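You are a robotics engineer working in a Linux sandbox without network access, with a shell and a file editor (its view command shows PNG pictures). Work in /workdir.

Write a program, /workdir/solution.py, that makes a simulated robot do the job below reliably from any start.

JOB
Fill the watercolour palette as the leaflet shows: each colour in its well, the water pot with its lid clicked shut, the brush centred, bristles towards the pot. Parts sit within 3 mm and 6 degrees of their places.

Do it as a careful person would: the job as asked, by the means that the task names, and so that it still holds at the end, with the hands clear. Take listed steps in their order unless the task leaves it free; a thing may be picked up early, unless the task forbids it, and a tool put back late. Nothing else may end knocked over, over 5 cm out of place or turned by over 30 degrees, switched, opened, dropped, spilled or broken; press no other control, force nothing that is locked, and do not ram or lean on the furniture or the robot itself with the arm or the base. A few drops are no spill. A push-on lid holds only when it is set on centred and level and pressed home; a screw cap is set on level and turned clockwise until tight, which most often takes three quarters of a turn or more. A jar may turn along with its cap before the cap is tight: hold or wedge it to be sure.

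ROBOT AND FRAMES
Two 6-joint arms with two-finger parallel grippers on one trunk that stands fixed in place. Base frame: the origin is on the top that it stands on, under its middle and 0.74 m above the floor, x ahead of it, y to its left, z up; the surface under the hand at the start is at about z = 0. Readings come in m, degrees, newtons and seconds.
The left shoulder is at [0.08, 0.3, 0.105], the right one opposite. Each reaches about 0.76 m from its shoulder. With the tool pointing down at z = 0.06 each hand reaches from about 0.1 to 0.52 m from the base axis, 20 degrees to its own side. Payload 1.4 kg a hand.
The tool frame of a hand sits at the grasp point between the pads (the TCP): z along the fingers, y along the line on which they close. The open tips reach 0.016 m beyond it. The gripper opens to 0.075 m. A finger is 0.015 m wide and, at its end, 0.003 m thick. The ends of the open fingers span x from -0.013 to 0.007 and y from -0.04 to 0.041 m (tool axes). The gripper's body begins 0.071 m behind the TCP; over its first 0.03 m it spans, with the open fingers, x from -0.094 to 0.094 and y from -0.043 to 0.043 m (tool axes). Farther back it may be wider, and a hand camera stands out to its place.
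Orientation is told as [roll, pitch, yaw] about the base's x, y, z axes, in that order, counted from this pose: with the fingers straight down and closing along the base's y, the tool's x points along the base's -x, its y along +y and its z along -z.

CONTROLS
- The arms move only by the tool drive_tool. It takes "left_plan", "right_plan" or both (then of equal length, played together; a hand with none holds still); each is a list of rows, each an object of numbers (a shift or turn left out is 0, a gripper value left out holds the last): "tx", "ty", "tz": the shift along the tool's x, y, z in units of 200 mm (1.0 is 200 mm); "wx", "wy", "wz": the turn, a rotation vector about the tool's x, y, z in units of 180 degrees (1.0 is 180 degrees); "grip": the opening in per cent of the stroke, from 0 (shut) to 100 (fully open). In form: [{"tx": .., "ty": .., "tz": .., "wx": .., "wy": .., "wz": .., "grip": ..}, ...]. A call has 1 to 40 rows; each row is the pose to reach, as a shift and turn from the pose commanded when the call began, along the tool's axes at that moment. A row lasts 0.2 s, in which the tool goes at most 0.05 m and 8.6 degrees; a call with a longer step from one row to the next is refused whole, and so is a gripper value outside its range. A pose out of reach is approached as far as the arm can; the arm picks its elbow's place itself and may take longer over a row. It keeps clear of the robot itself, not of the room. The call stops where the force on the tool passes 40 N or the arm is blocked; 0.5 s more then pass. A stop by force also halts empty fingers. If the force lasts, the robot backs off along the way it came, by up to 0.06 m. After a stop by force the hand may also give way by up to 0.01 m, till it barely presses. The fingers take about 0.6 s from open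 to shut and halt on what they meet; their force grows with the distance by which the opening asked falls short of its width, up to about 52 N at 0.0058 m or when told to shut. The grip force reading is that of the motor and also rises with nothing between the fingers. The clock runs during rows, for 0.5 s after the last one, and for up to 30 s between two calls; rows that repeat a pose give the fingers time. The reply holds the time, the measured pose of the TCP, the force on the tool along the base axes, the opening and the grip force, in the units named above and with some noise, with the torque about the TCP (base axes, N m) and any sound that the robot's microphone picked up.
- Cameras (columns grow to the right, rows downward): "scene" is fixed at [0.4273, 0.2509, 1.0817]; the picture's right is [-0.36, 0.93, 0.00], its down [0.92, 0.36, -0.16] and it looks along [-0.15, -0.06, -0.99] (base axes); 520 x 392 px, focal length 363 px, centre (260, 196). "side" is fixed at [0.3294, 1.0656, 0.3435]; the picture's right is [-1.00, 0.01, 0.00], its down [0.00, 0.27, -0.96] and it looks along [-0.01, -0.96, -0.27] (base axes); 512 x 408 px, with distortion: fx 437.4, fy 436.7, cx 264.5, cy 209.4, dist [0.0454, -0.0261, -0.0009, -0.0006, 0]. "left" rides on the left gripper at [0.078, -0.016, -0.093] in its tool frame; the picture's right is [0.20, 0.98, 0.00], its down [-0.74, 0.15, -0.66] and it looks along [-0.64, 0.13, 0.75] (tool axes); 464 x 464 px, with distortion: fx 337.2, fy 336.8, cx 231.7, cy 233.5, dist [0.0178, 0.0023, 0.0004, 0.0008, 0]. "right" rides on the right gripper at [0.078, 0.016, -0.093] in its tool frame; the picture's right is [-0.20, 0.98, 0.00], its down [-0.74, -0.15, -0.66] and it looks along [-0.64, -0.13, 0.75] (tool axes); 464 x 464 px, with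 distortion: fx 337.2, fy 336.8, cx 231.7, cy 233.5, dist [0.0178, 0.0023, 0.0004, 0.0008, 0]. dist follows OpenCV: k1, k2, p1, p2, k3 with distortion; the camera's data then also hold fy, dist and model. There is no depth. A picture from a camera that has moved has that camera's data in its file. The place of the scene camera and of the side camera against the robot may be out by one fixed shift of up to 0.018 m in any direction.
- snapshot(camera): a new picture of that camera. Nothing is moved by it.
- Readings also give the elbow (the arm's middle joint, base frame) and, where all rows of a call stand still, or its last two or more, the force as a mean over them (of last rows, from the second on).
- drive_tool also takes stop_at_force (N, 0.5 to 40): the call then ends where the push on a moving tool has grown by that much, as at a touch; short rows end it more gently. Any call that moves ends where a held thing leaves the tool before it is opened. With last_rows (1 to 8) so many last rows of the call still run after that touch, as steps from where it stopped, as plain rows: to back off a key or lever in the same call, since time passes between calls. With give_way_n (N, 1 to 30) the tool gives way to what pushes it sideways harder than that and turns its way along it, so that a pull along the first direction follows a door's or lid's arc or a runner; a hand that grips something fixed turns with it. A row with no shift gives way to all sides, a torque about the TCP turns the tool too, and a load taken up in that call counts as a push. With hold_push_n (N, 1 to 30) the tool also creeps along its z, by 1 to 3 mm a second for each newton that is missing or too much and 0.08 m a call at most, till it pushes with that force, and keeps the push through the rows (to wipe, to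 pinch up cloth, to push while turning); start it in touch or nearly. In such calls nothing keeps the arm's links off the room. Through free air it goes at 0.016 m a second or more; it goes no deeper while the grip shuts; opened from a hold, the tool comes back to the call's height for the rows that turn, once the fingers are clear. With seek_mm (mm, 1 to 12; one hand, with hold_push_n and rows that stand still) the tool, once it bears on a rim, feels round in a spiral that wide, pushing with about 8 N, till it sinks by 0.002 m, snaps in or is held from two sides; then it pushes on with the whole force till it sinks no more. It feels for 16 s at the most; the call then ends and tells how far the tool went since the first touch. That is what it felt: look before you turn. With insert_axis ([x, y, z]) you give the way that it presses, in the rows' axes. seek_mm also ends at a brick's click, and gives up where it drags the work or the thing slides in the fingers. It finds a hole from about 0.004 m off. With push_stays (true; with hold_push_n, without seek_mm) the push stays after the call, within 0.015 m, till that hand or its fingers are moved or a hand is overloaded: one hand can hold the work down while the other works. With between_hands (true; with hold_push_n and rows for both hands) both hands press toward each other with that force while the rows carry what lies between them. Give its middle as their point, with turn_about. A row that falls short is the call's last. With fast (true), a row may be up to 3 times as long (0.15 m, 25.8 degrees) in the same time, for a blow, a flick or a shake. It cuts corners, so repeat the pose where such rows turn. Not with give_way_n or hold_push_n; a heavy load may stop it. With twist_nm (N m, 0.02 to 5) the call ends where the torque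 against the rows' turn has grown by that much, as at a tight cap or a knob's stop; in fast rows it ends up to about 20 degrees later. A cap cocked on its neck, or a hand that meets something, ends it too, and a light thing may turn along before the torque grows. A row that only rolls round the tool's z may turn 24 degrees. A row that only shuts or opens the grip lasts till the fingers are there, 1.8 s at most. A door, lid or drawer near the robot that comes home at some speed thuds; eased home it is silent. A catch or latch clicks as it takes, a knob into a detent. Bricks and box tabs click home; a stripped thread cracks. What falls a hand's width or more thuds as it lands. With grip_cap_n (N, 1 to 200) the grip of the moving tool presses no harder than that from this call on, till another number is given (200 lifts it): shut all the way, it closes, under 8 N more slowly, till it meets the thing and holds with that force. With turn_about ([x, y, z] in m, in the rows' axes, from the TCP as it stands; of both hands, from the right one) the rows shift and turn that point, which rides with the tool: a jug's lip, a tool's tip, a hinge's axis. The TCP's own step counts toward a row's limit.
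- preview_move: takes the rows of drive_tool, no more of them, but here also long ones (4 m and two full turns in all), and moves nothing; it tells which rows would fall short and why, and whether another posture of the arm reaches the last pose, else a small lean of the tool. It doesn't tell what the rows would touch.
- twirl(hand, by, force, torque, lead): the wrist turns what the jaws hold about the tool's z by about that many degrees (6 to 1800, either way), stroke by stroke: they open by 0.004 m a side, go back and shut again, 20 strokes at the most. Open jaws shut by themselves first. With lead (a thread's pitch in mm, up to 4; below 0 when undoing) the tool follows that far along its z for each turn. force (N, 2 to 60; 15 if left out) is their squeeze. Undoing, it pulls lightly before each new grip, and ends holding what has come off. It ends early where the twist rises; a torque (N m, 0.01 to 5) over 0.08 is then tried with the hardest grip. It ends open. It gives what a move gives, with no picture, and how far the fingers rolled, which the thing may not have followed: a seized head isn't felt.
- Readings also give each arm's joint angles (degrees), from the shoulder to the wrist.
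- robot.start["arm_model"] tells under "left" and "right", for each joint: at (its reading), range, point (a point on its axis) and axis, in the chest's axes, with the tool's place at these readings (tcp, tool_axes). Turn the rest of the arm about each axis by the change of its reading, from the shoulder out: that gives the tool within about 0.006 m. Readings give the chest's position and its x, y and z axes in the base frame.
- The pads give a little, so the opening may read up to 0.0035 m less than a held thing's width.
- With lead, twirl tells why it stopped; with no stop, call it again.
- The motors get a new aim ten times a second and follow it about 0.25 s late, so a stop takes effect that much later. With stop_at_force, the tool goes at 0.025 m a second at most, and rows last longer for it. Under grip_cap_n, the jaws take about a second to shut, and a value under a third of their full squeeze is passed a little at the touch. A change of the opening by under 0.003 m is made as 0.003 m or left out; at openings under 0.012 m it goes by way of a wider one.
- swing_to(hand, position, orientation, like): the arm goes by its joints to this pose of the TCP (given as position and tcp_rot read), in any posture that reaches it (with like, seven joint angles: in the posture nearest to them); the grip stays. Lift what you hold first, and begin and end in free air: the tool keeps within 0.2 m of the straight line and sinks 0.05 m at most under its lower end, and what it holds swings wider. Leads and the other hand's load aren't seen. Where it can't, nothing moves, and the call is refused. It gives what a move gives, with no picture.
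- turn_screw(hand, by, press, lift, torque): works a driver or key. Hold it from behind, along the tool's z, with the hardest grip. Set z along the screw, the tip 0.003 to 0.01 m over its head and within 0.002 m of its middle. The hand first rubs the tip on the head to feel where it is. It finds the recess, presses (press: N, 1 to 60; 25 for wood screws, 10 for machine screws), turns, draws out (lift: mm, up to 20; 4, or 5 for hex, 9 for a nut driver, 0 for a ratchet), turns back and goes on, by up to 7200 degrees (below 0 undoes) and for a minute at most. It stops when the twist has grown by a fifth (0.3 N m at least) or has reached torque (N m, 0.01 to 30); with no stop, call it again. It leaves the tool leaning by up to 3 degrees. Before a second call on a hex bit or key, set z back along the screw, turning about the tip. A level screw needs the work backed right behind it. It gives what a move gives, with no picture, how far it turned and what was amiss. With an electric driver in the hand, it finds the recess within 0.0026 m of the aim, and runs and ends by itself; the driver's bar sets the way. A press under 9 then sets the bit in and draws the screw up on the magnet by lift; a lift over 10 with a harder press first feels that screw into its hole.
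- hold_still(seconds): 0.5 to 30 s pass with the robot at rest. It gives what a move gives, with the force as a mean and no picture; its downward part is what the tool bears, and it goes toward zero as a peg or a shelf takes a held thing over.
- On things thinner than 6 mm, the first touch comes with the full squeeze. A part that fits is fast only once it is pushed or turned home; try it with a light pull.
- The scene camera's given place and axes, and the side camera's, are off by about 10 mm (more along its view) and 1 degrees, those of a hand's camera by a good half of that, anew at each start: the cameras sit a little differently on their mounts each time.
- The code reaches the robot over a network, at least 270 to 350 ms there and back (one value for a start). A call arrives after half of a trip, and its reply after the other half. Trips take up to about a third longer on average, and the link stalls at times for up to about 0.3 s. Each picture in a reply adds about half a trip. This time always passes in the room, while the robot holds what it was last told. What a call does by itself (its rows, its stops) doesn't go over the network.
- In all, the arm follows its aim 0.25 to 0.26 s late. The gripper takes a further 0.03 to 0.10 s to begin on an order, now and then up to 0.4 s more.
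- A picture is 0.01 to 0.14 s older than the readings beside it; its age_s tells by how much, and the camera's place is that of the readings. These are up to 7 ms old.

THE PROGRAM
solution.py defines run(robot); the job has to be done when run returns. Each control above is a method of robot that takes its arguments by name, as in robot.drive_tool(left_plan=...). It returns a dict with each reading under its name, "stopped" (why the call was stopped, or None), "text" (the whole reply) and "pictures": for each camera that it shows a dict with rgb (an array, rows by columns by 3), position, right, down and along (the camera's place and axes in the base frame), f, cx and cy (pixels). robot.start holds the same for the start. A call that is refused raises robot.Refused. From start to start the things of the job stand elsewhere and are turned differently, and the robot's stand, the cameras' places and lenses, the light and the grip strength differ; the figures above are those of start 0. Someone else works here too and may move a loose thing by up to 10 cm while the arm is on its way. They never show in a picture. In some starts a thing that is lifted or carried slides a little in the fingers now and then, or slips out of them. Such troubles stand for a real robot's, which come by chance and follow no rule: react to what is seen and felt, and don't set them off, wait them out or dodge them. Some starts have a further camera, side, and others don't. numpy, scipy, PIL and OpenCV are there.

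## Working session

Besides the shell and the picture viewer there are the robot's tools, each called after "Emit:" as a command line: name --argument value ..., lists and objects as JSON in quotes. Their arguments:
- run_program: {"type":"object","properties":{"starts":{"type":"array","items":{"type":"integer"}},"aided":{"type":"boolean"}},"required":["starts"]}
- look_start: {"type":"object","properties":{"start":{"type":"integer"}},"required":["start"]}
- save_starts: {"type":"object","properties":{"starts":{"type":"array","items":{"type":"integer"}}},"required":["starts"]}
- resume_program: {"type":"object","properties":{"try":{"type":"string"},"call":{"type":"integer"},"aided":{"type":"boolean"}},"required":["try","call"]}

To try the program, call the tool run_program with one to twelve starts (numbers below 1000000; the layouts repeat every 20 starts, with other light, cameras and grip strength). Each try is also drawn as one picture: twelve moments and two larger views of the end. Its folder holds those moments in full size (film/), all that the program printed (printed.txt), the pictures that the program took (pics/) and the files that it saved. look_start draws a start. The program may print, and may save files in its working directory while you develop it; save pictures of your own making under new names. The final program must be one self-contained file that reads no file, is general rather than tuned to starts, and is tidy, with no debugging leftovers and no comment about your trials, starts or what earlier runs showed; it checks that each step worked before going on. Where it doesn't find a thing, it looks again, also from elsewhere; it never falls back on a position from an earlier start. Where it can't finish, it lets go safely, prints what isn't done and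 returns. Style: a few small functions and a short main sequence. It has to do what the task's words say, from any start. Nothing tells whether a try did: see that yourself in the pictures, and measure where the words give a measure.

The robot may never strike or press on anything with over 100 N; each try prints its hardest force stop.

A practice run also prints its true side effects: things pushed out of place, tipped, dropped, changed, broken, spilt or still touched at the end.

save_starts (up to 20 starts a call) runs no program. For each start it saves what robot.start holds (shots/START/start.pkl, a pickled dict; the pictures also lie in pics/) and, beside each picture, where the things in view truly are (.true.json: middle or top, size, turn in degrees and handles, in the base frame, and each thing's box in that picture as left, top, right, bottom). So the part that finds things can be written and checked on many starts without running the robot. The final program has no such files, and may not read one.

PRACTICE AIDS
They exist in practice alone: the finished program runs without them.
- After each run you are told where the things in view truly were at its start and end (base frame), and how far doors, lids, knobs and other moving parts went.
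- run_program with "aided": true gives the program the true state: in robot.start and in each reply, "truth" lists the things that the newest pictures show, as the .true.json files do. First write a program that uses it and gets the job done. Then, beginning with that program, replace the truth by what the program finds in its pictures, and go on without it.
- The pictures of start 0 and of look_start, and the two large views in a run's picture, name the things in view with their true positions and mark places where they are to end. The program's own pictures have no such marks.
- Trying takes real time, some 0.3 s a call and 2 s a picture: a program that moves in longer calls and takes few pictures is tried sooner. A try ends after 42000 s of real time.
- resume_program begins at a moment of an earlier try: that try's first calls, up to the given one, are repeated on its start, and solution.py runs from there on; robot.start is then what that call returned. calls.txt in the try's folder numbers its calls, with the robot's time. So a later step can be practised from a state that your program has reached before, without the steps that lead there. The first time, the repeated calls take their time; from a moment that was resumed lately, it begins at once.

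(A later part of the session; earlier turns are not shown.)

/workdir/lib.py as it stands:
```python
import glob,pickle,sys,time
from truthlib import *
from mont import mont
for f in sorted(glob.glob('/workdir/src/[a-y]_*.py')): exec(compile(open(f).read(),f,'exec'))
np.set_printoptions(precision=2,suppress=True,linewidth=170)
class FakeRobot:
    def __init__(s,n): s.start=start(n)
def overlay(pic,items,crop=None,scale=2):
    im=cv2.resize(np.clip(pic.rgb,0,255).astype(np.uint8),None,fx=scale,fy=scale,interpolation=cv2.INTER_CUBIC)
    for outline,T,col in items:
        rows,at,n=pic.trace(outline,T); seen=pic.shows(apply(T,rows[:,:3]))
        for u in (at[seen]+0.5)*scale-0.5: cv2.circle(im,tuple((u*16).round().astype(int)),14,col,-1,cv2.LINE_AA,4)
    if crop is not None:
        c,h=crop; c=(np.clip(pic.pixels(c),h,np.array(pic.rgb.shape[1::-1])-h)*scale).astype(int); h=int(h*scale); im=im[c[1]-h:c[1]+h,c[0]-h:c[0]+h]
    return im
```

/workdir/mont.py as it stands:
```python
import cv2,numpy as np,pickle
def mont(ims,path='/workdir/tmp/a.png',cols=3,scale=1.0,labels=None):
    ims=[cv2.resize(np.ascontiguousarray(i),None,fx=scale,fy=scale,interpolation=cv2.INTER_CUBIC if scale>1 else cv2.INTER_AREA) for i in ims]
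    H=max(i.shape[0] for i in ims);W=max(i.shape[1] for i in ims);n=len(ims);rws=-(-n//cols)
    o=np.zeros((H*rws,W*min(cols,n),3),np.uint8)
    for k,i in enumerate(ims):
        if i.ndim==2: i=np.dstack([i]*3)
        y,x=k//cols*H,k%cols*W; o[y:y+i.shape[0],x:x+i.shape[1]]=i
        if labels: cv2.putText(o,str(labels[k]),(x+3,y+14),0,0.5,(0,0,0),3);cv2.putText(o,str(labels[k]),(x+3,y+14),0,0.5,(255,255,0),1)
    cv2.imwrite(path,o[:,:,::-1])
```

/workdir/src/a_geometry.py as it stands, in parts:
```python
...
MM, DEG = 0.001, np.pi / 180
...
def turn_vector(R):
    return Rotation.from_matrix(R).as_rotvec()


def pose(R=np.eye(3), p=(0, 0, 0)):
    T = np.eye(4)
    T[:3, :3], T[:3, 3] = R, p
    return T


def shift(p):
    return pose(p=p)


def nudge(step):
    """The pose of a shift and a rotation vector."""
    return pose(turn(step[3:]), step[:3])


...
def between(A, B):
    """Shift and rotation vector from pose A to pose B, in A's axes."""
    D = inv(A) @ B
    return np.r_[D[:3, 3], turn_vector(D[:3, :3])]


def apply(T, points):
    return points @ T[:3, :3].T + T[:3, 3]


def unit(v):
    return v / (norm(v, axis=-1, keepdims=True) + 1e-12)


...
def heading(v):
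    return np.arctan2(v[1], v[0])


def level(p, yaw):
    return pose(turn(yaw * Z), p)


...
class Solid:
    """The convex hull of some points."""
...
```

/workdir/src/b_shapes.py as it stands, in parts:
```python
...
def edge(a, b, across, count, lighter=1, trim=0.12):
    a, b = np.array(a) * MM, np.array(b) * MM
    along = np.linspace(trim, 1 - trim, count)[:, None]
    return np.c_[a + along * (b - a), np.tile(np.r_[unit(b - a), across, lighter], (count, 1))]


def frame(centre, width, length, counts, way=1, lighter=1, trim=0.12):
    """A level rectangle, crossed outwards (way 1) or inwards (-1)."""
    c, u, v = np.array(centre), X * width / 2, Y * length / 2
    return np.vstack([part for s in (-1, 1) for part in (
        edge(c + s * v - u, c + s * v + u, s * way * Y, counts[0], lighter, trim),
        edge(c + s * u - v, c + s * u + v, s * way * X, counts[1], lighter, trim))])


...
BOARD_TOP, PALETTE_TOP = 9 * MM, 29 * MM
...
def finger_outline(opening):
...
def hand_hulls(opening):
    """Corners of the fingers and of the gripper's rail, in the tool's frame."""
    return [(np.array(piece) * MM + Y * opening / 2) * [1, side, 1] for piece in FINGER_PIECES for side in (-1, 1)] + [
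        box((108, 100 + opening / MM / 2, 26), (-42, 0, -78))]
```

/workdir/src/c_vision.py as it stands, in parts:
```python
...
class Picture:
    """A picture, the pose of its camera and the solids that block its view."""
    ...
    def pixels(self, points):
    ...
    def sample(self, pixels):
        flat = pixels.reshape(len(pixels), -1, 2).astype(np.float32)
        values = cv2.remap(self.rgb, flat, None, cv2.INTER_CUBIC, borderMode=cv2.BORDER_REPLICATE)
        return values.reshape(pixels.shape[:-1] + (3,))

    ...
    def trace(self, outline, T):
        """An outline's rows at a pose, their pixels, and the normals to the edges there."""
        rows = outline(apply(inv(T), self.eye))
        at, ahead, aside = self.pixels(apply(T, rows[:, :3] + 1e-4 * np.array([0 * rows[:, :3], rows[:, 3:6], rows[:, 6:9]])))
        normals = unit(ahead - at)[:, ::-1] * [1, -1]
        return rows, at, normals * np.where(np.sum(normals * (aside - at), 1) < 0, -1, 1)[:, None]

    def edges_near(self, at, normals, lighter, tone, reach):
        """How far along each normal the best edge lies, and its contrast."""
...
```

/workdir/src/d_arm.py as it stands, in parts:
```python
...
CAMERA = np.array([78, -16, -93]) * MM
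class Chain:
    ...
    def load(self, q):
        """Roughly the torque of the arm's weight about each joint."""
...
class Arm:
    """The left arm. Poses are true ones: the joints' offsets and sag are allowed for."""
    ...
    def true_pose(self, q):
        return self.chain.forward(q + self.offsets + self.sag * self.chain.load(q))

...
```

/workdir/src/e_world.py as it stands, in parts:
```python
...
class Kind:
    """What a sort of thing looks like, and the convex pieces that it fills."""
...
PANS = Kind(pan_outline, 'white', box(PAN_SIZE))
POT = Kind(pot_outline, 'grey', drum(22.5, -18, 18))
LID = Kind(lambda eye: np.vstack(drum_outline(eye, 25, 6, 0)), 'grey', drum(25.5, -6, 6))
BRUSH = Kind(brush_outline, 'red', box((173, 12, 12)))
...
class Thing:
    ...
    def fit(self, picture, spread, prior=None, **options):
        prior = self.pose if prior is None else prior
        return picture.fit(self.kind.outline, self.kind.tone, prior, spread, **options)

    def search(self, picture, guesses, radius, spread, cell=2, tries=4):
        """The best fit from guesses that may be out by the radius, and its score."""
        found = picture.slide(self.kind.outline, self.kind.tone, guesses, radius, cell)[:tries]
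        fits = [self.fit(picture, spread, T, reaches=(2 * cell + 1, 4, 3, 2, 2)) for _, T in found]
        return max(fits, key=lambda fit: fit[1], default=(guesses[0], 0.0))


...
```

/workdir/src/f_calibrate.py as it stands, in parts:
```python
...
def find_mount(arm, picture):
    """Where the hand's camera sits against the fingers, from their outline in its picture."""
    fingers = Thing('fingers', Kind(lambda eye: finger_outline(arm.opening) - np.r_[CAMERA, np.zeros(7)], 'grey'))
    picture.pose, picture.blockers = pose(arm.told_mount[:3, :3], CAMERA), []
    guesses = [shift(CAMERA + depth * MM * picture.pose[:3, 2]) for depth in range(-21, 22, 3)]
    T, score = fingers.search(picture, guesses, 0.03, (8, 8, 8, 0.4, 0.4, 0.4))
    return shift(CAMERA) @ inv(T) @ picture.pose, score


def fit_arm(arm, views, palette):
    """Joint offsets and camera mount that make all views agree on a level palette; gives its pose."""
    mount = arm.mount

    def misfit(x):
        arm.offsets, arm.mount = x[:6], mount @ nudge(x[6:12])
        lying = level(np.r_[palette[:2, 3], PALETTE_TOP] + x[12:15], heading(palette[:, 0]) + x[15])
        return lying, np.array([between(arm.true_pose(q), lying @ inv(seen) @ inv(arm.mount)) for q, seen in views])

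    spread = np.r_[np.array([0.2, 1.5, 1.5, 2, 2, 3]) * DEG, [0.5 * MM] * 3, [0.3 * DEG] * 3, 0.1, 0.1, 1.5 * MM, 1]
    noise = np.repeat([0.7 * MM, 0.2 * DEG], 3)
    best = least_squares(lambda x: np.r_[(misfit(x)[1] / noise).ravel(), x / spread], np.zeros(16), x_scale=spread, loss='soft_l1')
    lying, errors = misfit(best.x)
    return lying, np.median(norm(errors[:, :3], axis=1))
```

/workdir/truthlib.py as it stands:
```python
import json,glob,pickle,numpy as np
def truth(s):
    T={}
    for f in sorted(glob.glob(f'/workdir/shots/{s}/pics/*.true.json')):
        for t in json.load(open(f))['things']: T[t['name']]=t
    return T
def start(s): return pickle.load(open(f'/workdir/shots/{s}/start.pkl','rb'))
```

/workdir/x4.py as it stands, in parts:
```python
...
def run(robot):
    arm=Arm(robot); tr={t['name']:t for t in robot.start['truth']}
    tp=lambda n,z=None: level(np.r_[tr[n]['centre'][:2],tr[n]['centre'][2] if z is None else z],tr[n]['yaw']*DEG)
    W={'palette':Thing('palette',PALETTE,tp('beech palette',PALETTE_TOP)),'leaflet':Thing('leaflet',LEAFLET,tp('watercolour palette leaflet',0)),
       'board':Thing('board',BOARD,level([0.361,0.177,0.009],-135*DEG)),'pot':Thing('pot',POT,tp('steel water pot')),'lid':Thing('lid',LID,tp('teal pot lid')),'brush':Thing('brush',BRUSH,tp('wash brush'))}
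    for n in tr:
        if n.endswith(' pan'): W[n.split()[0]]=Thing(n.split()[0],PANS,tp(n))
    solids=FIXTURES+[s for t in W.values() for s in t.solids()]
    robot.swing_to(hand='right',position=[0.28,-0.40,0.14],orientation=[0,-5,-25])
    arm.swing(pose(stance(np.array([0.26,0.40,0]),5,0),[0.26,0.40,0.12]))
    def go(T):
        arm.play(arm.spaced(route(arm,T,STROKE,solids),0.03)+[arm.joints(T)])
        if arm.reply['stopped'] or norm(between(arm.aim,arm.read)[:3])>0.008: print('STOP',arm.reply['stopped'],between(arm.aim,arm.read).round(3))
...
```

View /workdir/tmp/a.png

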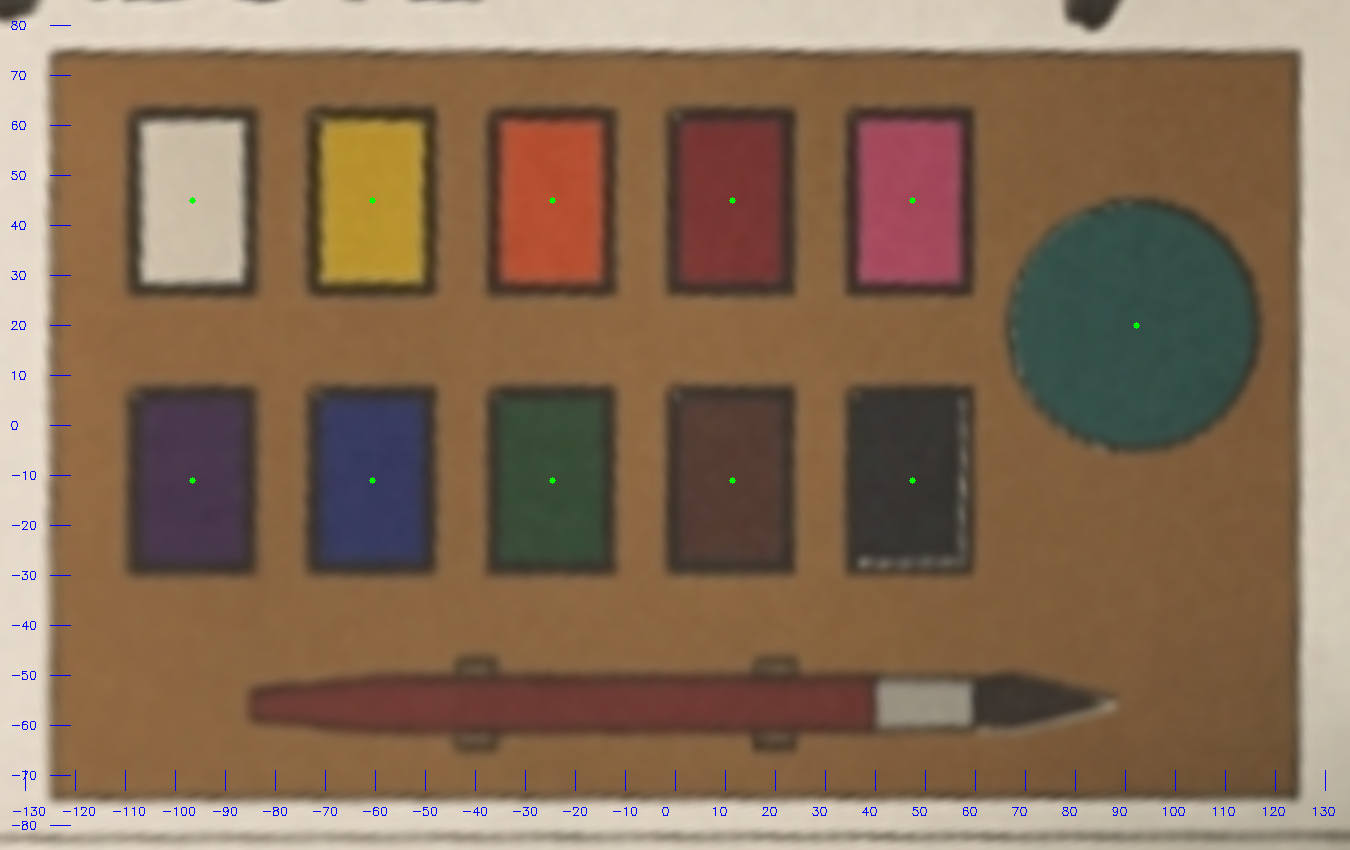

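```bash
cd /workdir; python3 - <<'E'
import re
s=open('src/f_calibrate.py').read()
a=s.index('    fingers = Thing('); b=s.index('def fit_arm')
s=s[:a]+'''    fingers = Thing('fingers', Kind(lambda eye: finger_outline(arm.opening), 'grey'))
    picture.pose, picture.blockers = pose(arm.told_mount[:3, :3], CAMERA), []
    guesses = [shift(depth * MM * picture.pose[:3, 2] + across * MM * picture.pose[:3, 0])
               for depth in range(-21, 22, 3) for across in (-8, 0, 8)]
    T, score = fingers.search(picture, guesses, 0.02, (8, 8, 8, 0.4, 0.4, 0.4))
    return inv(T) @ picture.pose, score


'''+s[b:]
open('src/f_calibrate.py','w').write(s)
E
cat >> lib.py <<'E'
def pic_of(l):
    p=Picture.__new__(Picture); p.rgb=l['rgb'].astype(np.float32); p.focal=l['focal']; p.centre=l['centre']; p.distortion=np.array(l['distortion']); p.pose=l['pose']
    p.blockers=[Solid(apply(l['tool'],h)) for h in hand_hulls(l['opening'])]; return p
def mmdeg(v): return v*np.repeat([1000,57.296],3)
E
cat > t1.py <<'E'
from lib import *
for s in range(20):
    arm=Arm(FakeRobot(s)); t=time.time(); M,sc=find_mount(arm,Picture(start(s)['pictures']['left'])); print(s,round(sc,2),(M[:3,3]-CAMERA)*1000,np.degrees(turn_vector(arm.told_mount[:3,:3].T@M[:3,:3])),round(time.time()-t,2))
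for s in (12,18):
    D=pickle.load(open(f'runs/007_start{s}/log.pkl','rb')); arm=Arm(FakeRobot(s))
    for l in D['log'][:8]:
        M,sc=find_mount(arm,pic_of(l)); print(s,round(sc,2),(M[:3,3]-CAMERA)*1000,np.degrees(turn_vector(arm.told_mount[:3,:3].T@M[:3,:3])))
    print('handeye',(D['mount'][:3,3]-CAMERA)*1000)
E
python3 t1.py
```

```text
0 0.83 [ 0.78  0.56 -0.03] [ 0.01 -0.21  0.21] 0.14
1 0.8 [-0.85  1.16  3.93] [-0.08  0.18  0.69] 0.1
2 0.82 [-4.14 -4.26  5.33] [-0.3   0.13  0.13] 0.1
3 0.83 [ 2.82 -3.54 -7.09] [-0.21  0.09 -0.13] 0.1
4 0.87 [ 7.57  1.27 -3.97] [ 0.07 -0.19  0.29] 0.1
5 0.82 [13.69 -5.18 -9.6 ] [-0.02  0.54  0.14] 0.1
6 0.79 [ 2.53 -6.67 -3.99] [-0.09  0.24  0.17] 0.1
7 0.81 [ 6.47  5.35 -7.5 ] [ 0.26  0.25 -0.21] 0.1
8 0.8 [ 10.43   2.53 -10.65] [-0.13 -0.17  0.28] 0.1
9 0.87 [ 4.58 -2.77 -3.36] [-0.17 -0.2   0.26] 0.1
10 0.8 [-1.06  0.42 -5.33] [-0.29 -0.25  0.08] 0.1
11 0.84 [-2.27 -0.29 -5.12] [ 0.14 -0.23 -0.69] 0.1
12 0.87 [ 7.66 -4.78 -2.45] [ 0.21  0.06 -0.26] 0.1
13 0.85 [-8.67 -1.3   4.72] [-0.13  0.13  0.03] 0.1
14 0.8 [-4.35 -6.51  3.04] [ 0.32  0.19 -0.21] 0.1
15 0.84 [-2.07  4.3   2.22] [ 0.32 -0.18 -0.02] 0.1
16 0.78 [-0.19  2.19 -0.95] [0.28 0.02 0.11] 0.1
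17 0.76 [ 1.65 -0.26  1.89] [-0.16  0.49 -0.01] 0.09
18 0.86 [8.73 5.76 2.44] [-0.06  0.7   0.28] 0.1
19 0.81 [-3.81  5.32 -2.86] [-0.02  0.38 -0.18] 0.1
12 0.83 [ 7.67 -4.81 -2.4 ] [ 0.2   0.07 -0.26]
12 0.8 [ 7.8  -4.68 -2.41] [ 0.13  0.02 -0.21]
12 0.81 [ 7.7  -4.72 -2.41] [ 0.2   0.02 -0.28]
12 0.85 [ 7.83 -4.19 -2.52] [ 0.26 -0.15 -0.2 ]
12 0.83 [ 7.7  -4.65 -2.5 ] [ 0.23  0.   -0.25]
12 0.73 [ 7.72 -4.85 -2.4 ] [ 0.13  0.08 -0.2 ]
12 0.85 [ 7.7  -4.78 -2.38] [ 0.19  0.06 -0.25]
12 0.87 [ 7.71 -4.71 -2.48] [ 0.21  0.03 -0.25]
handeye [ 6.24 -3.44 -7.46]
18 0.83 [8.61 5.89 2.35] [0.03 0.66 0.26]
18 0.83 [8.77 5.83 2.44] [-0.07  0.67  0.28]
18 0.75 [9.15 6.38 2.52] [-0.23  0.44  0.38]
18 0.83 [8.81 5.91 2.51] [-0.07  0.65  0.28]
18 0.82 [8.72 5.92 2.46] [-0.05  0.64  0.27]
18 0.8 [8.74 5.64 2.43] [-0.07  0.75  0.27]
18 0.85 [8.8  5.77 2.53] [-0.09  0.69  0.28]
18 0.84 [8.73 5.52 2.55] [-0.09  0.79  0.24]
handeye [6.59 3.32 3.14]
```

```bash
cd /workdir; cat > t1.py <<'E'
from lib import *
def fit_arm2(arm, views, palette, ms, ss=0):
    mount = arm.mount; sag=arm.sag.copy()
    def misfit(x):
        arm.offsets, arm.mount = x[:6], mount @ nudge(x[6:12]); arm.sag=sag+x[16:22]
        lying = level(np.r_[palette[:2, 3], PALETTE_TOP] + x[12:15], heading(palette[:, 0]) + x[15])
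        return lying, np.array([between(arm.true_pose(q), lying @ inv(seen) @ inv(arm.mount)) for q, seen in views])
    spread = np.r_[np.array([0.2, 1.5, 1.5, 2, 2, 3]) * DEG, [ms * MM] * 3, [0.3 * DEG] * 3, 0.1, 0.1, 1.5 * MM, 1,np.array([1e-3,1,1,3,2,1e-3])*ss+1e-9]
    noise = np.repeat([0.7 * MM, 0.2 * DEG], 3)
    best = least_squares(lambda x: np.r_[(misfit(x)[1] / noise).ravel(), x / spread], np.zeros(22), x_scale=spread, loss='soft_l1')
    lying, errors = misfit(best.x)
    return lying, errors
for s in (12,18):
    D=pickle.load(open(f'runs/007_start{s}/log.pkl','rb')); tr=truth(s)['beech palette']
    for ms,ss in ((0.5,0),(10,0),(0.5,0.002),(10,0.002)):
        arm=Arm(FakeRobot(s)); M,sc=find_mount(arm,Picture(start(s)['pictures']['left'])); arm.mount=M
        T,err=fit_arm2(arm,D['views'],D['pal'],ms,ss)
        print(s,ms,ss,'dmount',(arm.mount[:3,3]-M[:3,3])*1000,'off',np.degrees(arm.offsets),'sag',arm.sag*1000,'rms',mmdeg(np.sqrt((err**2).mean(0))),'pal',(T[:3,3]-np.r_[tr['centre'][:2],0.029])*1000,np.degrees(heading(T[:,0]))-tr['yaw'])
E
python3 t1.py
```

```text
12 0.5 0 dmount [-2.07  0.57 -1.43] off [ 0.   -0.02  0.09  0.75  2.33  0.9 ] sag [-0.  -0.   2.5  9.   3.  -0. ] rms [0.31 0.49 0.39 0.13 0.12 0.15] pal [-5.82  5.91 -0.21] 0.20633025585229348
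12 10 0 dmount [-2.17  1.07 -2.72] off [0.   0.04 0.18 0.59 2.34 1.1 ] sag [-0.  -0.   2.5  9.   3.   0. ] rms [0.29 0.45 0.39 0.13 0.11 0.15] pal [-5.5   5.8   0.22] 0.26451180611348946
12 0.5 0.002 dmount [-1.99  0.57 -1.25] off [ 0.    0.11 -0.08  0.69  2.35  0.91] sag [-0.   -0.09  2.5  14.65  3.01 -0.  ] rms [0.32 0.45 0.37 0.09 0.11 0.15] pal [-5.52  5.8  -0.27] 0.2338981099460682
12 10 0.002 dmount [-2.14  1.16 -2.34] off [ 0.    0.32 -0.02  0.61  2.36  1.18] sag [ 0.   -0.32  2.4  12.77  3.    0.  ] rms [0.29 0.44 0.38 0.09 0.1  0.15] pal [-5.06  5.65  0.07] 0.34065878018418516
18 0.5 0 dmount [-1.12  0.22 -0.56] off [ 0.   -0.18  0.32  0.73  0.86  3.36] sag [-0.  -0.   2.5  9.   3.  -0. ] rms [0.2  0.59 0.6  0.09 0.08 0.18] pal [-8.86  0.12 -0.04] -0.02844312964225537
18 10 0 dmount [-1.27  0.39 -1.87] off [ 0.   -0.15  0.49  0.51  0.86  3.41] sag [-0.  -0.   2.5  9.   3.  -0. ] rms [0.15 0.56 0.6  0.09 0.07 0.18] pal [-8.69  0.07  0.25] -0.037892069166304054
18 0.5 0.002 dmount [-1.08  0.22 -0.42] off [ 0.   -0.2   0.24  0.67  0.86  3.36] sag [ 0.    0.1   2.52 12.59  3.03 -0.  ] rms [0.19 0.57 0.59 0.08 0.08 0.18] pal [-8.76  0.08 -0.1 ] -0.030291008931982333
18 10 0.002 dmount [-1.28  0.42 -1.2 ] off [ 0.   -0.16  0.39  0.57  0.86  3.43] sag [-0.    0.    2.47 11.4   3.03 -0.  ] rms [0.14 0.55 0.59 0.08 0.07 0.18] pal [-8.69  0.09  0.14] -0.010836612862362927
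```

```bash
cd /workdir; cat > t2.py <<'E'
from lib import *
def recal(s):
    D=pickle.load(open(f'runs/007_start{s}/log.pkl','rb'))
    arm=Arm(FakeRobot(s)); arm.mount,sc=find_mount(arm,Picture(start(s)['pictures']['left'])); M=arm.mount
    pal,err=fit_arm(arm,D['views'],D['pal'])
    P=[]
    for l in D['log']:
        l['tool']=arm.true_pose(l['q']); l['pose']=l['tool']@arm.mount; P.append((l['tag'],pic_of(l)))
    return arm,pal,P
if __name__=='__main__':
  ims=[];lab=[]
  for s in (12,):
    arm,pal,P=recal(s); tr=truth(s)
    for tag,p in P:
        nm={'pot':'steel water pot','lid':'teal pot lid'}.get(tag,tag+' watercolour pan')
        if nm not in tr: continue
        t=tr[nm]; th=Thing(tag,{'pot':POT,'lid':LID}.get(tag,PANS),level(t['centre'],t['yaw']*DEG))
        T,sc=th.search(p,[shift(dz*Z)@th.pose for dz in(-0.008,0,0.008)],0.025,(10,10,10,10,10,10))
        print(tag,round(sc,2),(T[:3,3]-t['centre'])*1000,np.degrees(np.arccos(T[2,2])).round(1),t['tilt'])
        ims.append(overlay(p,[(th.kind.outline,T,(0,255,0))],(T[:3,3],75),scale=1.8)); lab.append(f'{tag} {sc:.2f}')
  mont(ims,cols=6,labels=lab)
E
python3 t2.py
```

```text
pot 0.79 [-4.33  3.03  1.55] 0.2 0
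pot 0.72 [-4.81  3.95  2.35] 0.9 0
pot 0.8 [-3.51  3.07  1.89] 1.1 0
lid 0.73 [-3.66  0.28  2.45] 0.9 0
lid 0.71 [-4.45  0.89  3.49] 0.7 0
lid 0.8 [-3.92 -0.21  2.99] 0.9 0
white 0.38 [-6.92  0.04  7.85] 7.0 30
yellow 0.73 [-8.53  5.22  4.98] 5.2 0
yellow 0.6 [-9.07  6.88  4.54] 2.6 0
yellow 0.73 [-9.36  9.92  5.75] 4.3 0
red 0.7 [-6.58  8.76  3.78] 2.8 0
red 0.66 [-6.43  8.86  4.48] 3.6 0
red 0.72 [-5.75 10.66  7.35] 4.2 0
green 0.68 [-8.25 -0.55  6.75] 2.0 0
green 0.68 [-6.53  2.71  8.61] 4.8 0
black 0.58 [-6.9   5.98  3.27] 3.3 0
black 0.58 [-6.51  6.1   3.46] 3.4 0
black 0.73 [-6.6   9.03  5.17] 3.6 0
blue 0.65 [-10.57   5.16   4.06] 3.2 0
blue 0.74 [-11.24   5.17   6.13] 4.4 0
blue 0.74 [-10.8    8.22   5.68] 3.1 0
```

View /workdir/tmp/a.png

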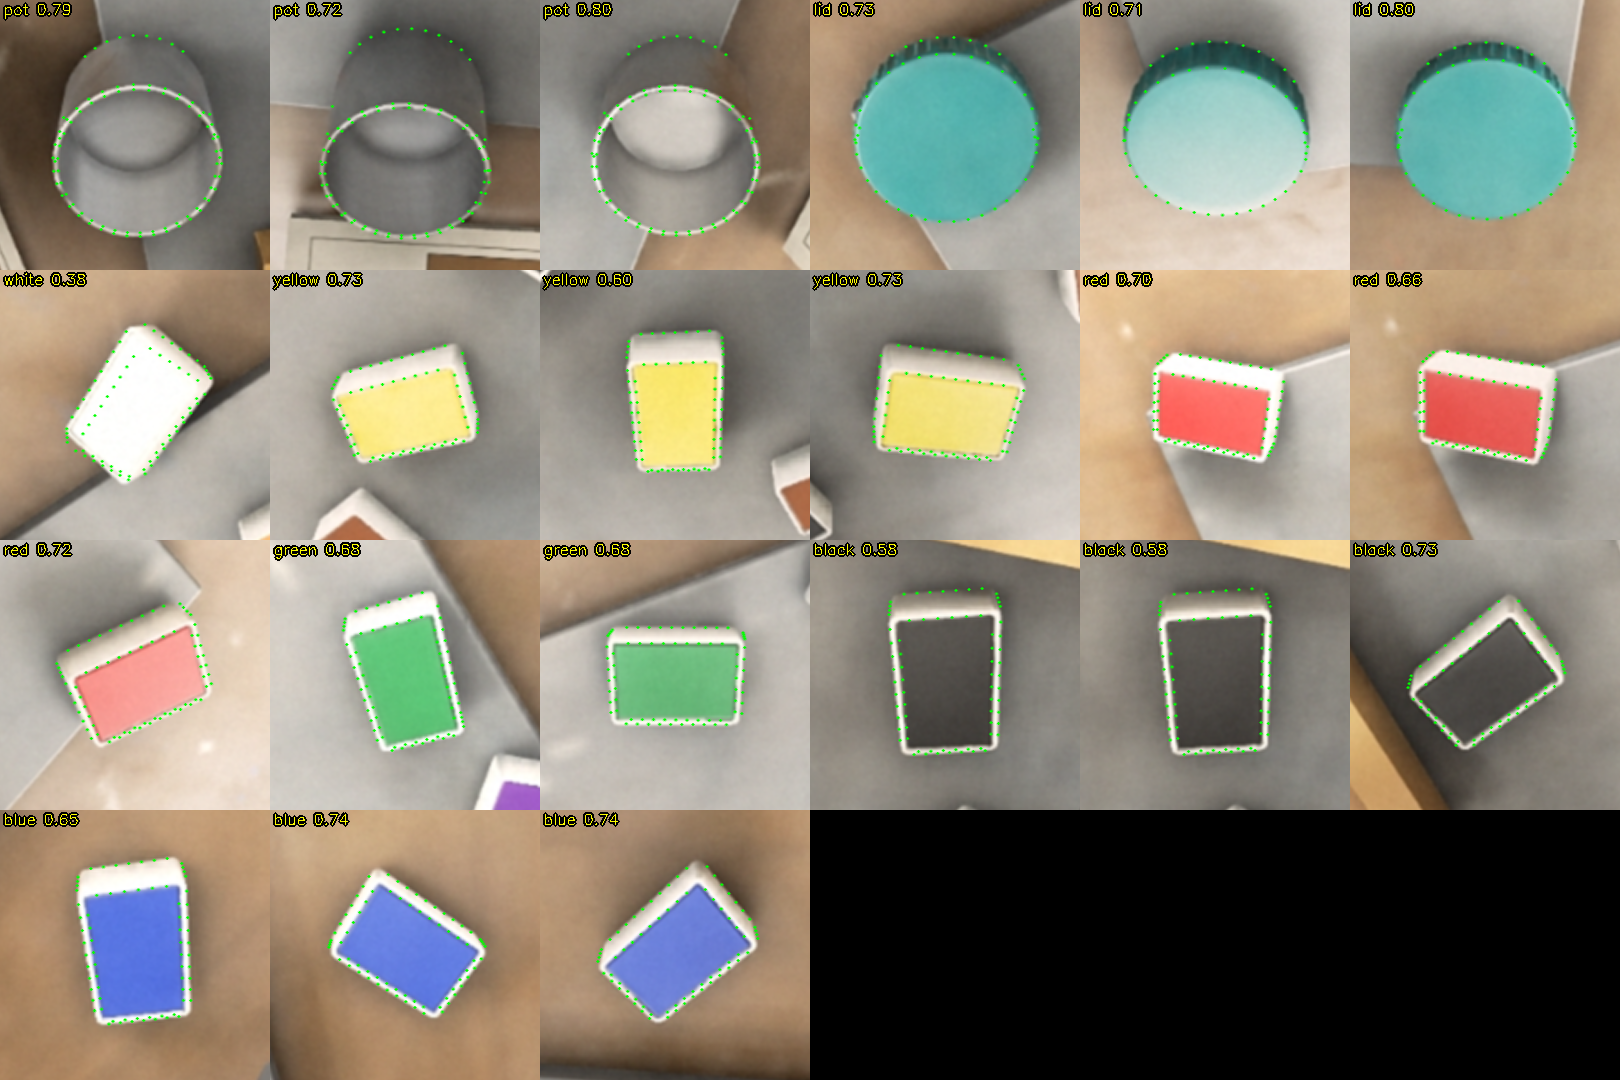

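```bash
cd /workdir; cat > t3.py <<'E'
from t2 import *
import lib
def pan_outline2(eye,d):
    w,l,r,body,pw,pl,top,bot=d
    eye=eye/MM; low=np.r_[-w/2,-l/2,bot]+r; high=np.r_[w/2,l/2,body]-r; parts=[]
    for i, j, k in ((0, 1, 2), (0, 2, 1), (1, 2, 0)):
        for si, sj in itertools.product((-1, 1), repeat=2):
            a, b = low.copy(), high.copy()
            a[i] = b[i] = high[i] if si > 0 else low[i]
            a[j] = b[j] = high[j] if sj > 0 else low[j]
            sg=np.array([si,sj]); ref=np.array([10.5,16.5,5])
            if (si*eye[i]>ref[i]) != (sj*eye[j]>ref[j]):
                out = unit(np.cross(np.eye(3)[k], eye - a)); out *= np.sign(out[i] * si + out[j] * sj)
                parts.append(edge(a + r * out, b + r * out, -out, (7, 10, 4)[k], trim=0.12))
    paint = frame((0, 0, top), pw,pl, (6, 9)); paint[paint[:, 6:9] @ eye > np.abs(paint[:,6:9])@[10.5,16.5,0], 2] = body * MM
    return np.vstack(parts+[paint])
obs=[];X0=[];zs=[]
for s in (12,18):
    arm,pal,P=recal(s); tr=truth(s)
    for name in ('yellow','red','green','black','blue'):
        t=tr[name+' watercolour pan']
        if t['tilt']>0: continue
        ok=[]
        for tag,p in P:
            if tag!=name: continue
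            th=Thing(tag,PANS,level(t['centre'],t['yaw']*DEG)); T,sc=th.search(p,[shift(dz*Z)@th.pose for dz in(-0.008,0,0.008)],0.025,(10,10,10,1,1,10))
            if sc>0.45: ok.append((p,T))
        for p,T in ok: obs.append((p,len(X0)))
        if ok: X0.append(np.r_[np.mean([T[:3,3] for p,T in ok],0),heading(ok[0][1][:,0])]); zs.append((s,name,t['centre'][2]))
d=np.array([24,36,1.5,6,21,33,7,-7.]); d0=d.copy(); Xs=np.array(X0); E=np.zeros((len(obs),3))
Tof=lambda x,e:level(x[:3]+e,x[3])
for k,(p,i) in enumerate(obs):
    T,_=p.fit(lambda e:pan_outline2(e,d),'white',Tof(Xs[i],0),(3,3,3,0.01,0.01,0.01)); E[k]=T[:3,3]-Xs[i,:3]
for reach in (3,2,2,2):
    tg=[]
    for (p,i),e in zip(obs,E):
        rows,at,n=p.trace(lambda e:pan_outline2(e,d),Tof(Xs[i],e)); off,c=p.edges_near(at,n,rows[:,9],'white',reach); tg.append((at+off[:,None]*n,n,np.sqrt(c/(c+3)*(c>1.5)),apply(inv(Tof(Xs[i],e)),p.eye)))
    def f(z):
        dd=z[:8]; XX=z[8:8+Xs.size].reshape(-1,4); EE=z[8+Xs.size:].reshape(-1,3); out=[(dd-d0)/[0.02,0.02,1,1,1,1,1,0.05],EE.ravel()/0.001]
        for (p,i),e,(tt,n,w,eye) in zip(obs,EE,tg):
            out.append(((p.pixels(apply(Tof(XX[i],e),pan_outline2(eye,dd)[:,:3]))-tt)*n).sum(1)*w/0.5)
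        return np.concatenate(out)
    z=np.r_[d,Xs.ravel(),E.ravel()]; r=least_squares(f,z,loss='soft_l1',x_scale=np.r_[np.ones(8),np.full(len(z)-8,1e-3)],max_nfev=6); z=r.x; d=z[:8]; Xs=z[8:8+Xs.size].reshape(-1,4); E=z[8+Xs.size:].reshape(-1,3)
    print(d,np.median(abs(r.fun))*0.5)
for a,x in zip(zs,Xs): print(a,round((x[2]-a[2])*1000,1))
print(E.std(0)*1000)
E
python3 t3.py
```

```text
[24.02 35.91  1.66  7.79 21.68 33.78  5.77 -6.93] 0.20066598213176395
[24.08 36.    1.54  7.68 21.78 33.94  5.68 -7.12] 0.20631330272742704
[24.08 35.99  1.5   7.7  21.77 33.93  5.74 -7.02] 0.20226742918026128
[24.07 35.99  1.52  7.75 21.76 33.92  5.77 -7.  ] 0.1994632677161953
(12, 'yellow', 0.016) 2.2
(12, 'red', 0.016) 2.3
(12, 'green', 0.016) 3.0
(12, 'black', 0.016) 0.9
(12, 'blue', 0.007) 1.5
(18, 'yellow', 0.016) 1.6
(18, 'red', 0.016) 0.3
(18, 'green', 0.007) 3.0
(18, 'black', 0.016) 1.0
(18, 'blue', 0.016) 0.1
[0.49 0.57 0.54]
```

```bash
cd /workdir; cat > t4.py <<'E'
from t2 import *
ims=[]
for s,names in ((12,('green','black','blue')),(18,('green','black','red'))):
    arm,pal,P=recal(s); tr=truth(s)
    for name in names:
        t=tr[name+' watercolour pan']; best=None
        for tag,p in P:
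            if tag!=name: continue
            th=Thing(tag,PANS,level(t['centre'],t['yaw']*DEG)); T,sc=th.search(p,[shift(dz*Z)@th.pose for dz in(-0.008,0,0.008)],0.025,(10,10,10,1,1,10))
            e=unit(apply(inv(T),p.eye)); k=abs(e[0]*e[1])
            if best is None or k>best[0]: best=(k,p,T,e)
        print(name,best[3]); ims.append(overlay(best[1],[],(best[2][:3,3],56),scale=4.5))
mont(ims,cols=3)
E
python3 t4.py
```

```text
green [-0.08 -0.39  0.92]
black [-0.29  0.25  0.92]
blue [ 0.28 -0.25  0.93]
green [-0.22 -0.31  0.92]
black [ 0.12 -0.48  0.87]
red [0.34 0.41 0.85]
```

View /workdir/tmp/a.png

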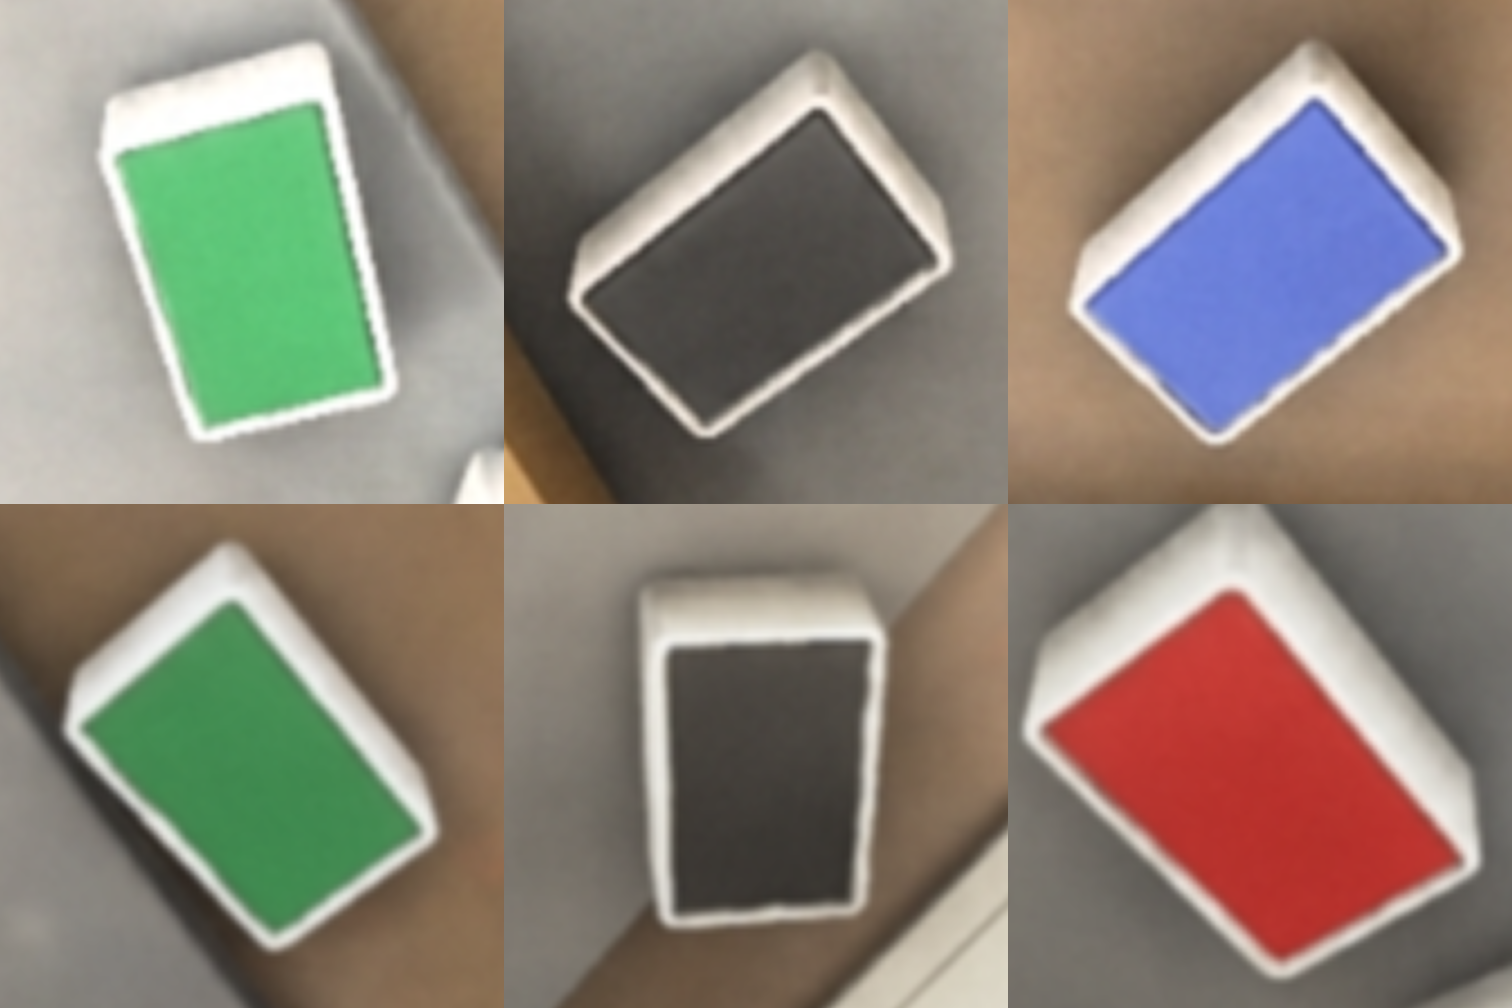

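```bash
cd /workdir; python3 - <<'E'
s=open('t3.py').read()
s=s.replace("w,l,r,body,pw,pl,top,bot=d","w,l,r,body,pw,pl,top,bot,near=d").replace("2] = body * MM","2] = (top+near) * MM")
s=s.replace("d=np.array([24,36,1.5,6,21,33,7,-7.])","d=np.array([24,36,1.0,7,21.7,33.7,6.5,-7.,0])").replace("z[:8]","z[:9]").replace("z[8:8+","z[9:9+").replace("z[8+","z[9+").replace("np.ones(8),np.full(len(z)-8","np.ones(9),np.full(len(z)-9")
s=s.replace("[0.02,0.02,1,1,1,1,1,0.05]","eval(sys.argv[1])")
open('t3.py','w').write(s)
E
python3 t3.py "[0.02,0.02,1,0.02,1,1,1,1,1]" | grep -v "^(" | tail -2;python3 t3.py "[0.02,0.02,1,0.02,1,1,1,0.02,0.01]" | tail -12;python3 t3.py "[1,1,1,0.02,1,1,1,1,1]" | grep -v "^(" | tail -2
```

```text
[24.1  35.99  2.45  7.   21.26 33.24  4.82 -8.97  0.42] 0.12144635431605329
[0.48 0.7  0.54]
[24.07 35.97  2.08  8.29 21.17 33.13  6.53 -7.12  0.  ] 0.1446793141687173
(12, 'yellow', 0.016) 2.5
(12, 'red', 0.016) 2.6
(12, 'green', 0.016) 3.7
(12, 'black', 0.016) 1.3
(12, 'blue', 0.007) 2.1
(18, 'yellow', 0.016) 1.7
(18, 'red', 0.016) 0.4
(18, 'green', 0.007) 3.6
(18, 'black', 0.016) 1.3
(18, 'blue', 0.016) 0.3
[0.48 0.66 0.55]
[24.21 36.1   2.57  7.   21.33 33.33  4.73 -9.1   0.44] 0.12338091229524326
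[0.47 0.62 0.57]
```

```bash
cd /workdir; python3 - <<'E'
s=open('t3.py').read()
a=s.index('def pan_outline2'); b=s.index('obs=[]')
s=s[:a]+'''def pan_outline2(eye,d):
    w,l,rv,inset,pw,pl,top,bot,near=d
    eye=eye/MM; parts=[]; ref=np.array([12,18,7])
    for i, j, k in ((0, 1, 2), (0, 2, 1), (1, 2, 0)):
        for si, sj in itertools.product((-1, 1), repeat=2):
            if (si*eye[i]>ref[i]) != (sj*eye[j]>ref[j]):
                ends=[]
                for sk in (-1,1):
                    sg=np.zeros(3); sg[[i,j,k]]=si,sj,sk
                    c=np.array([w/2,l/2,7]) if sg[2]>0 else np.array([w/2-inset,l/2-inset,-bot])
                    ends.append(sg*(c-(rv*np.array([1,1,0]) if k==2 else 0)))
                parts.append(edge(*ends, -si*np.eye(3)[i] if si*eye[i]>ref[i] else -sj*np.eye(3)[j], (7, 10, 4)[k], trim=0.12))
                out = unit(np.cross(np.eye(3)[k], eye - ends[0])); out *= np.sign(out[i] * si + out[j] * sj); parts[-1][:,6:9]=-out
    paint = frame((0, 0, top), pw,pl, (6, 9)); paint[paint[:, 6:9] @ eye > np.abs(paint[:,6:9])@[10.5,16.5,0], 2] = (top+near) * MM
    return np.vstack(parts+[paint])
'''+s[b:]
s=s.replace("d=np.array([24,36,1.0,7,21.7,33.7,6.5,-7.,0])","d=np.array([24,36,0.3,0.3,21.3,33.3,7,-7.,0])")
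open('t3.py','w').write(s)
E
python3 t3.py "[0.02,0.02,1,1,1,1,1,1,1]" | grep -v "^(" | tail -2;python3 t3.py "[0.002,0.002,1,1,1,1,0.002,0.002,0.002]" | tail -12
```

```text
[24.05 35.99  0.48  0.03 21.31 33.34  6.51 -5.73  0.29] 0.1379960694342052
[0.47 0.55 0.59]
[24.   36.    0.32  0.46 21.16 33.12  7.   -7.   -0.  ] 0.186210081517036
(12, 'yellow', 0.016) 2.1
(12, 'red', 0.016) 2.2
(12, 'green', 0.016) 3.6
(12, 'black', 0.016) 1.2
(12, 'blue', 0.007) 1.9
(18, 'yellow', 0.016) 1.5
(18, 'red', 0.016) 0.1
(18, 'green', 0.007) 3.3
(18, 'black', 0.016) 1.0
(18, 'blue', 0.016) 0.1
[0.48 0.64 0.56]
```

```bash
cd /workdir; cat > t4.py <<'E'
from t2 import *
def rect(p,T,xs,ys,k=7):
    gx,gy=np.meshgrid(np.arange(xs[0],xs[1],1/k),np.arange(ys[1],ys[0],-1/k)); P=np.stack([gx,gy,0*gx],-1)*MM
    im=np.clip(p.sample(p.pixels(apply(T,P))),0,255).astype(np.uint8).copy()
    for x in range(xs[0],xs[1],10): cv2.line(im,((x-xs[0])*k,0),((x-xs[0])*k,12),(0,0,255),1); cv2.putText(im,str(x),((x-xs[0])*k-10,24),0,0.4,(0,0,255),1)
    for y in range(ys[0],ys[1],5): cv2.line(im,(0,(ys[1]-y)*k),(12,(ys[1]-y)*k),(0,0,255),1); cv2.putText(im,str(y),(14,(ys[1]-y)*k+4),0,0.4,(0,0,255),1)
    return im
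if __name__=='__main__':
  ims=[]
  for s in (12,18):
    arm,pal,P=recal(s); tr=truth(s); t=tr['wash brush']; print(t)
    for tag,p in P:
        if tag!='brush': continue
        th=Thing(tag,BRUSH,level(np.array(t['centre'])+[-0.007,0.003,0.001],t['yaw']*DEG)); T,sc=th.search(p,[th.pose],0.01,(0.1,10,0.1,.01,.01,5))
        T=T@shift([-(T[:3,3]-th.pose[:3,3])@T[:3,0],0,0])
        ims.append(rect(p,T,(-100,100),(-15,15)))
  mont(ims[:5],cols=1)
E
python3 t4.py
```

```text
{'name': 'wash brush', 'centre': [0.288, 0.247, 0.022], 'size': [0.173, 0.012, 0.012], 'yaw': -135.0, 'tilt': 9, 'foot_top_z': [0.016, 0.029], 'box': [258, 223, 284, 240]}
{'name': 'wash brush', 'centre': [0.288, 0.247, 0.022], 'size': [0.173, 0.012, 0.012], 'yaw': -135.0, 'tilt': 9, 'foot_top_z': [0.016, 0.029], 'box': [231, 217, 284, 245]}
```

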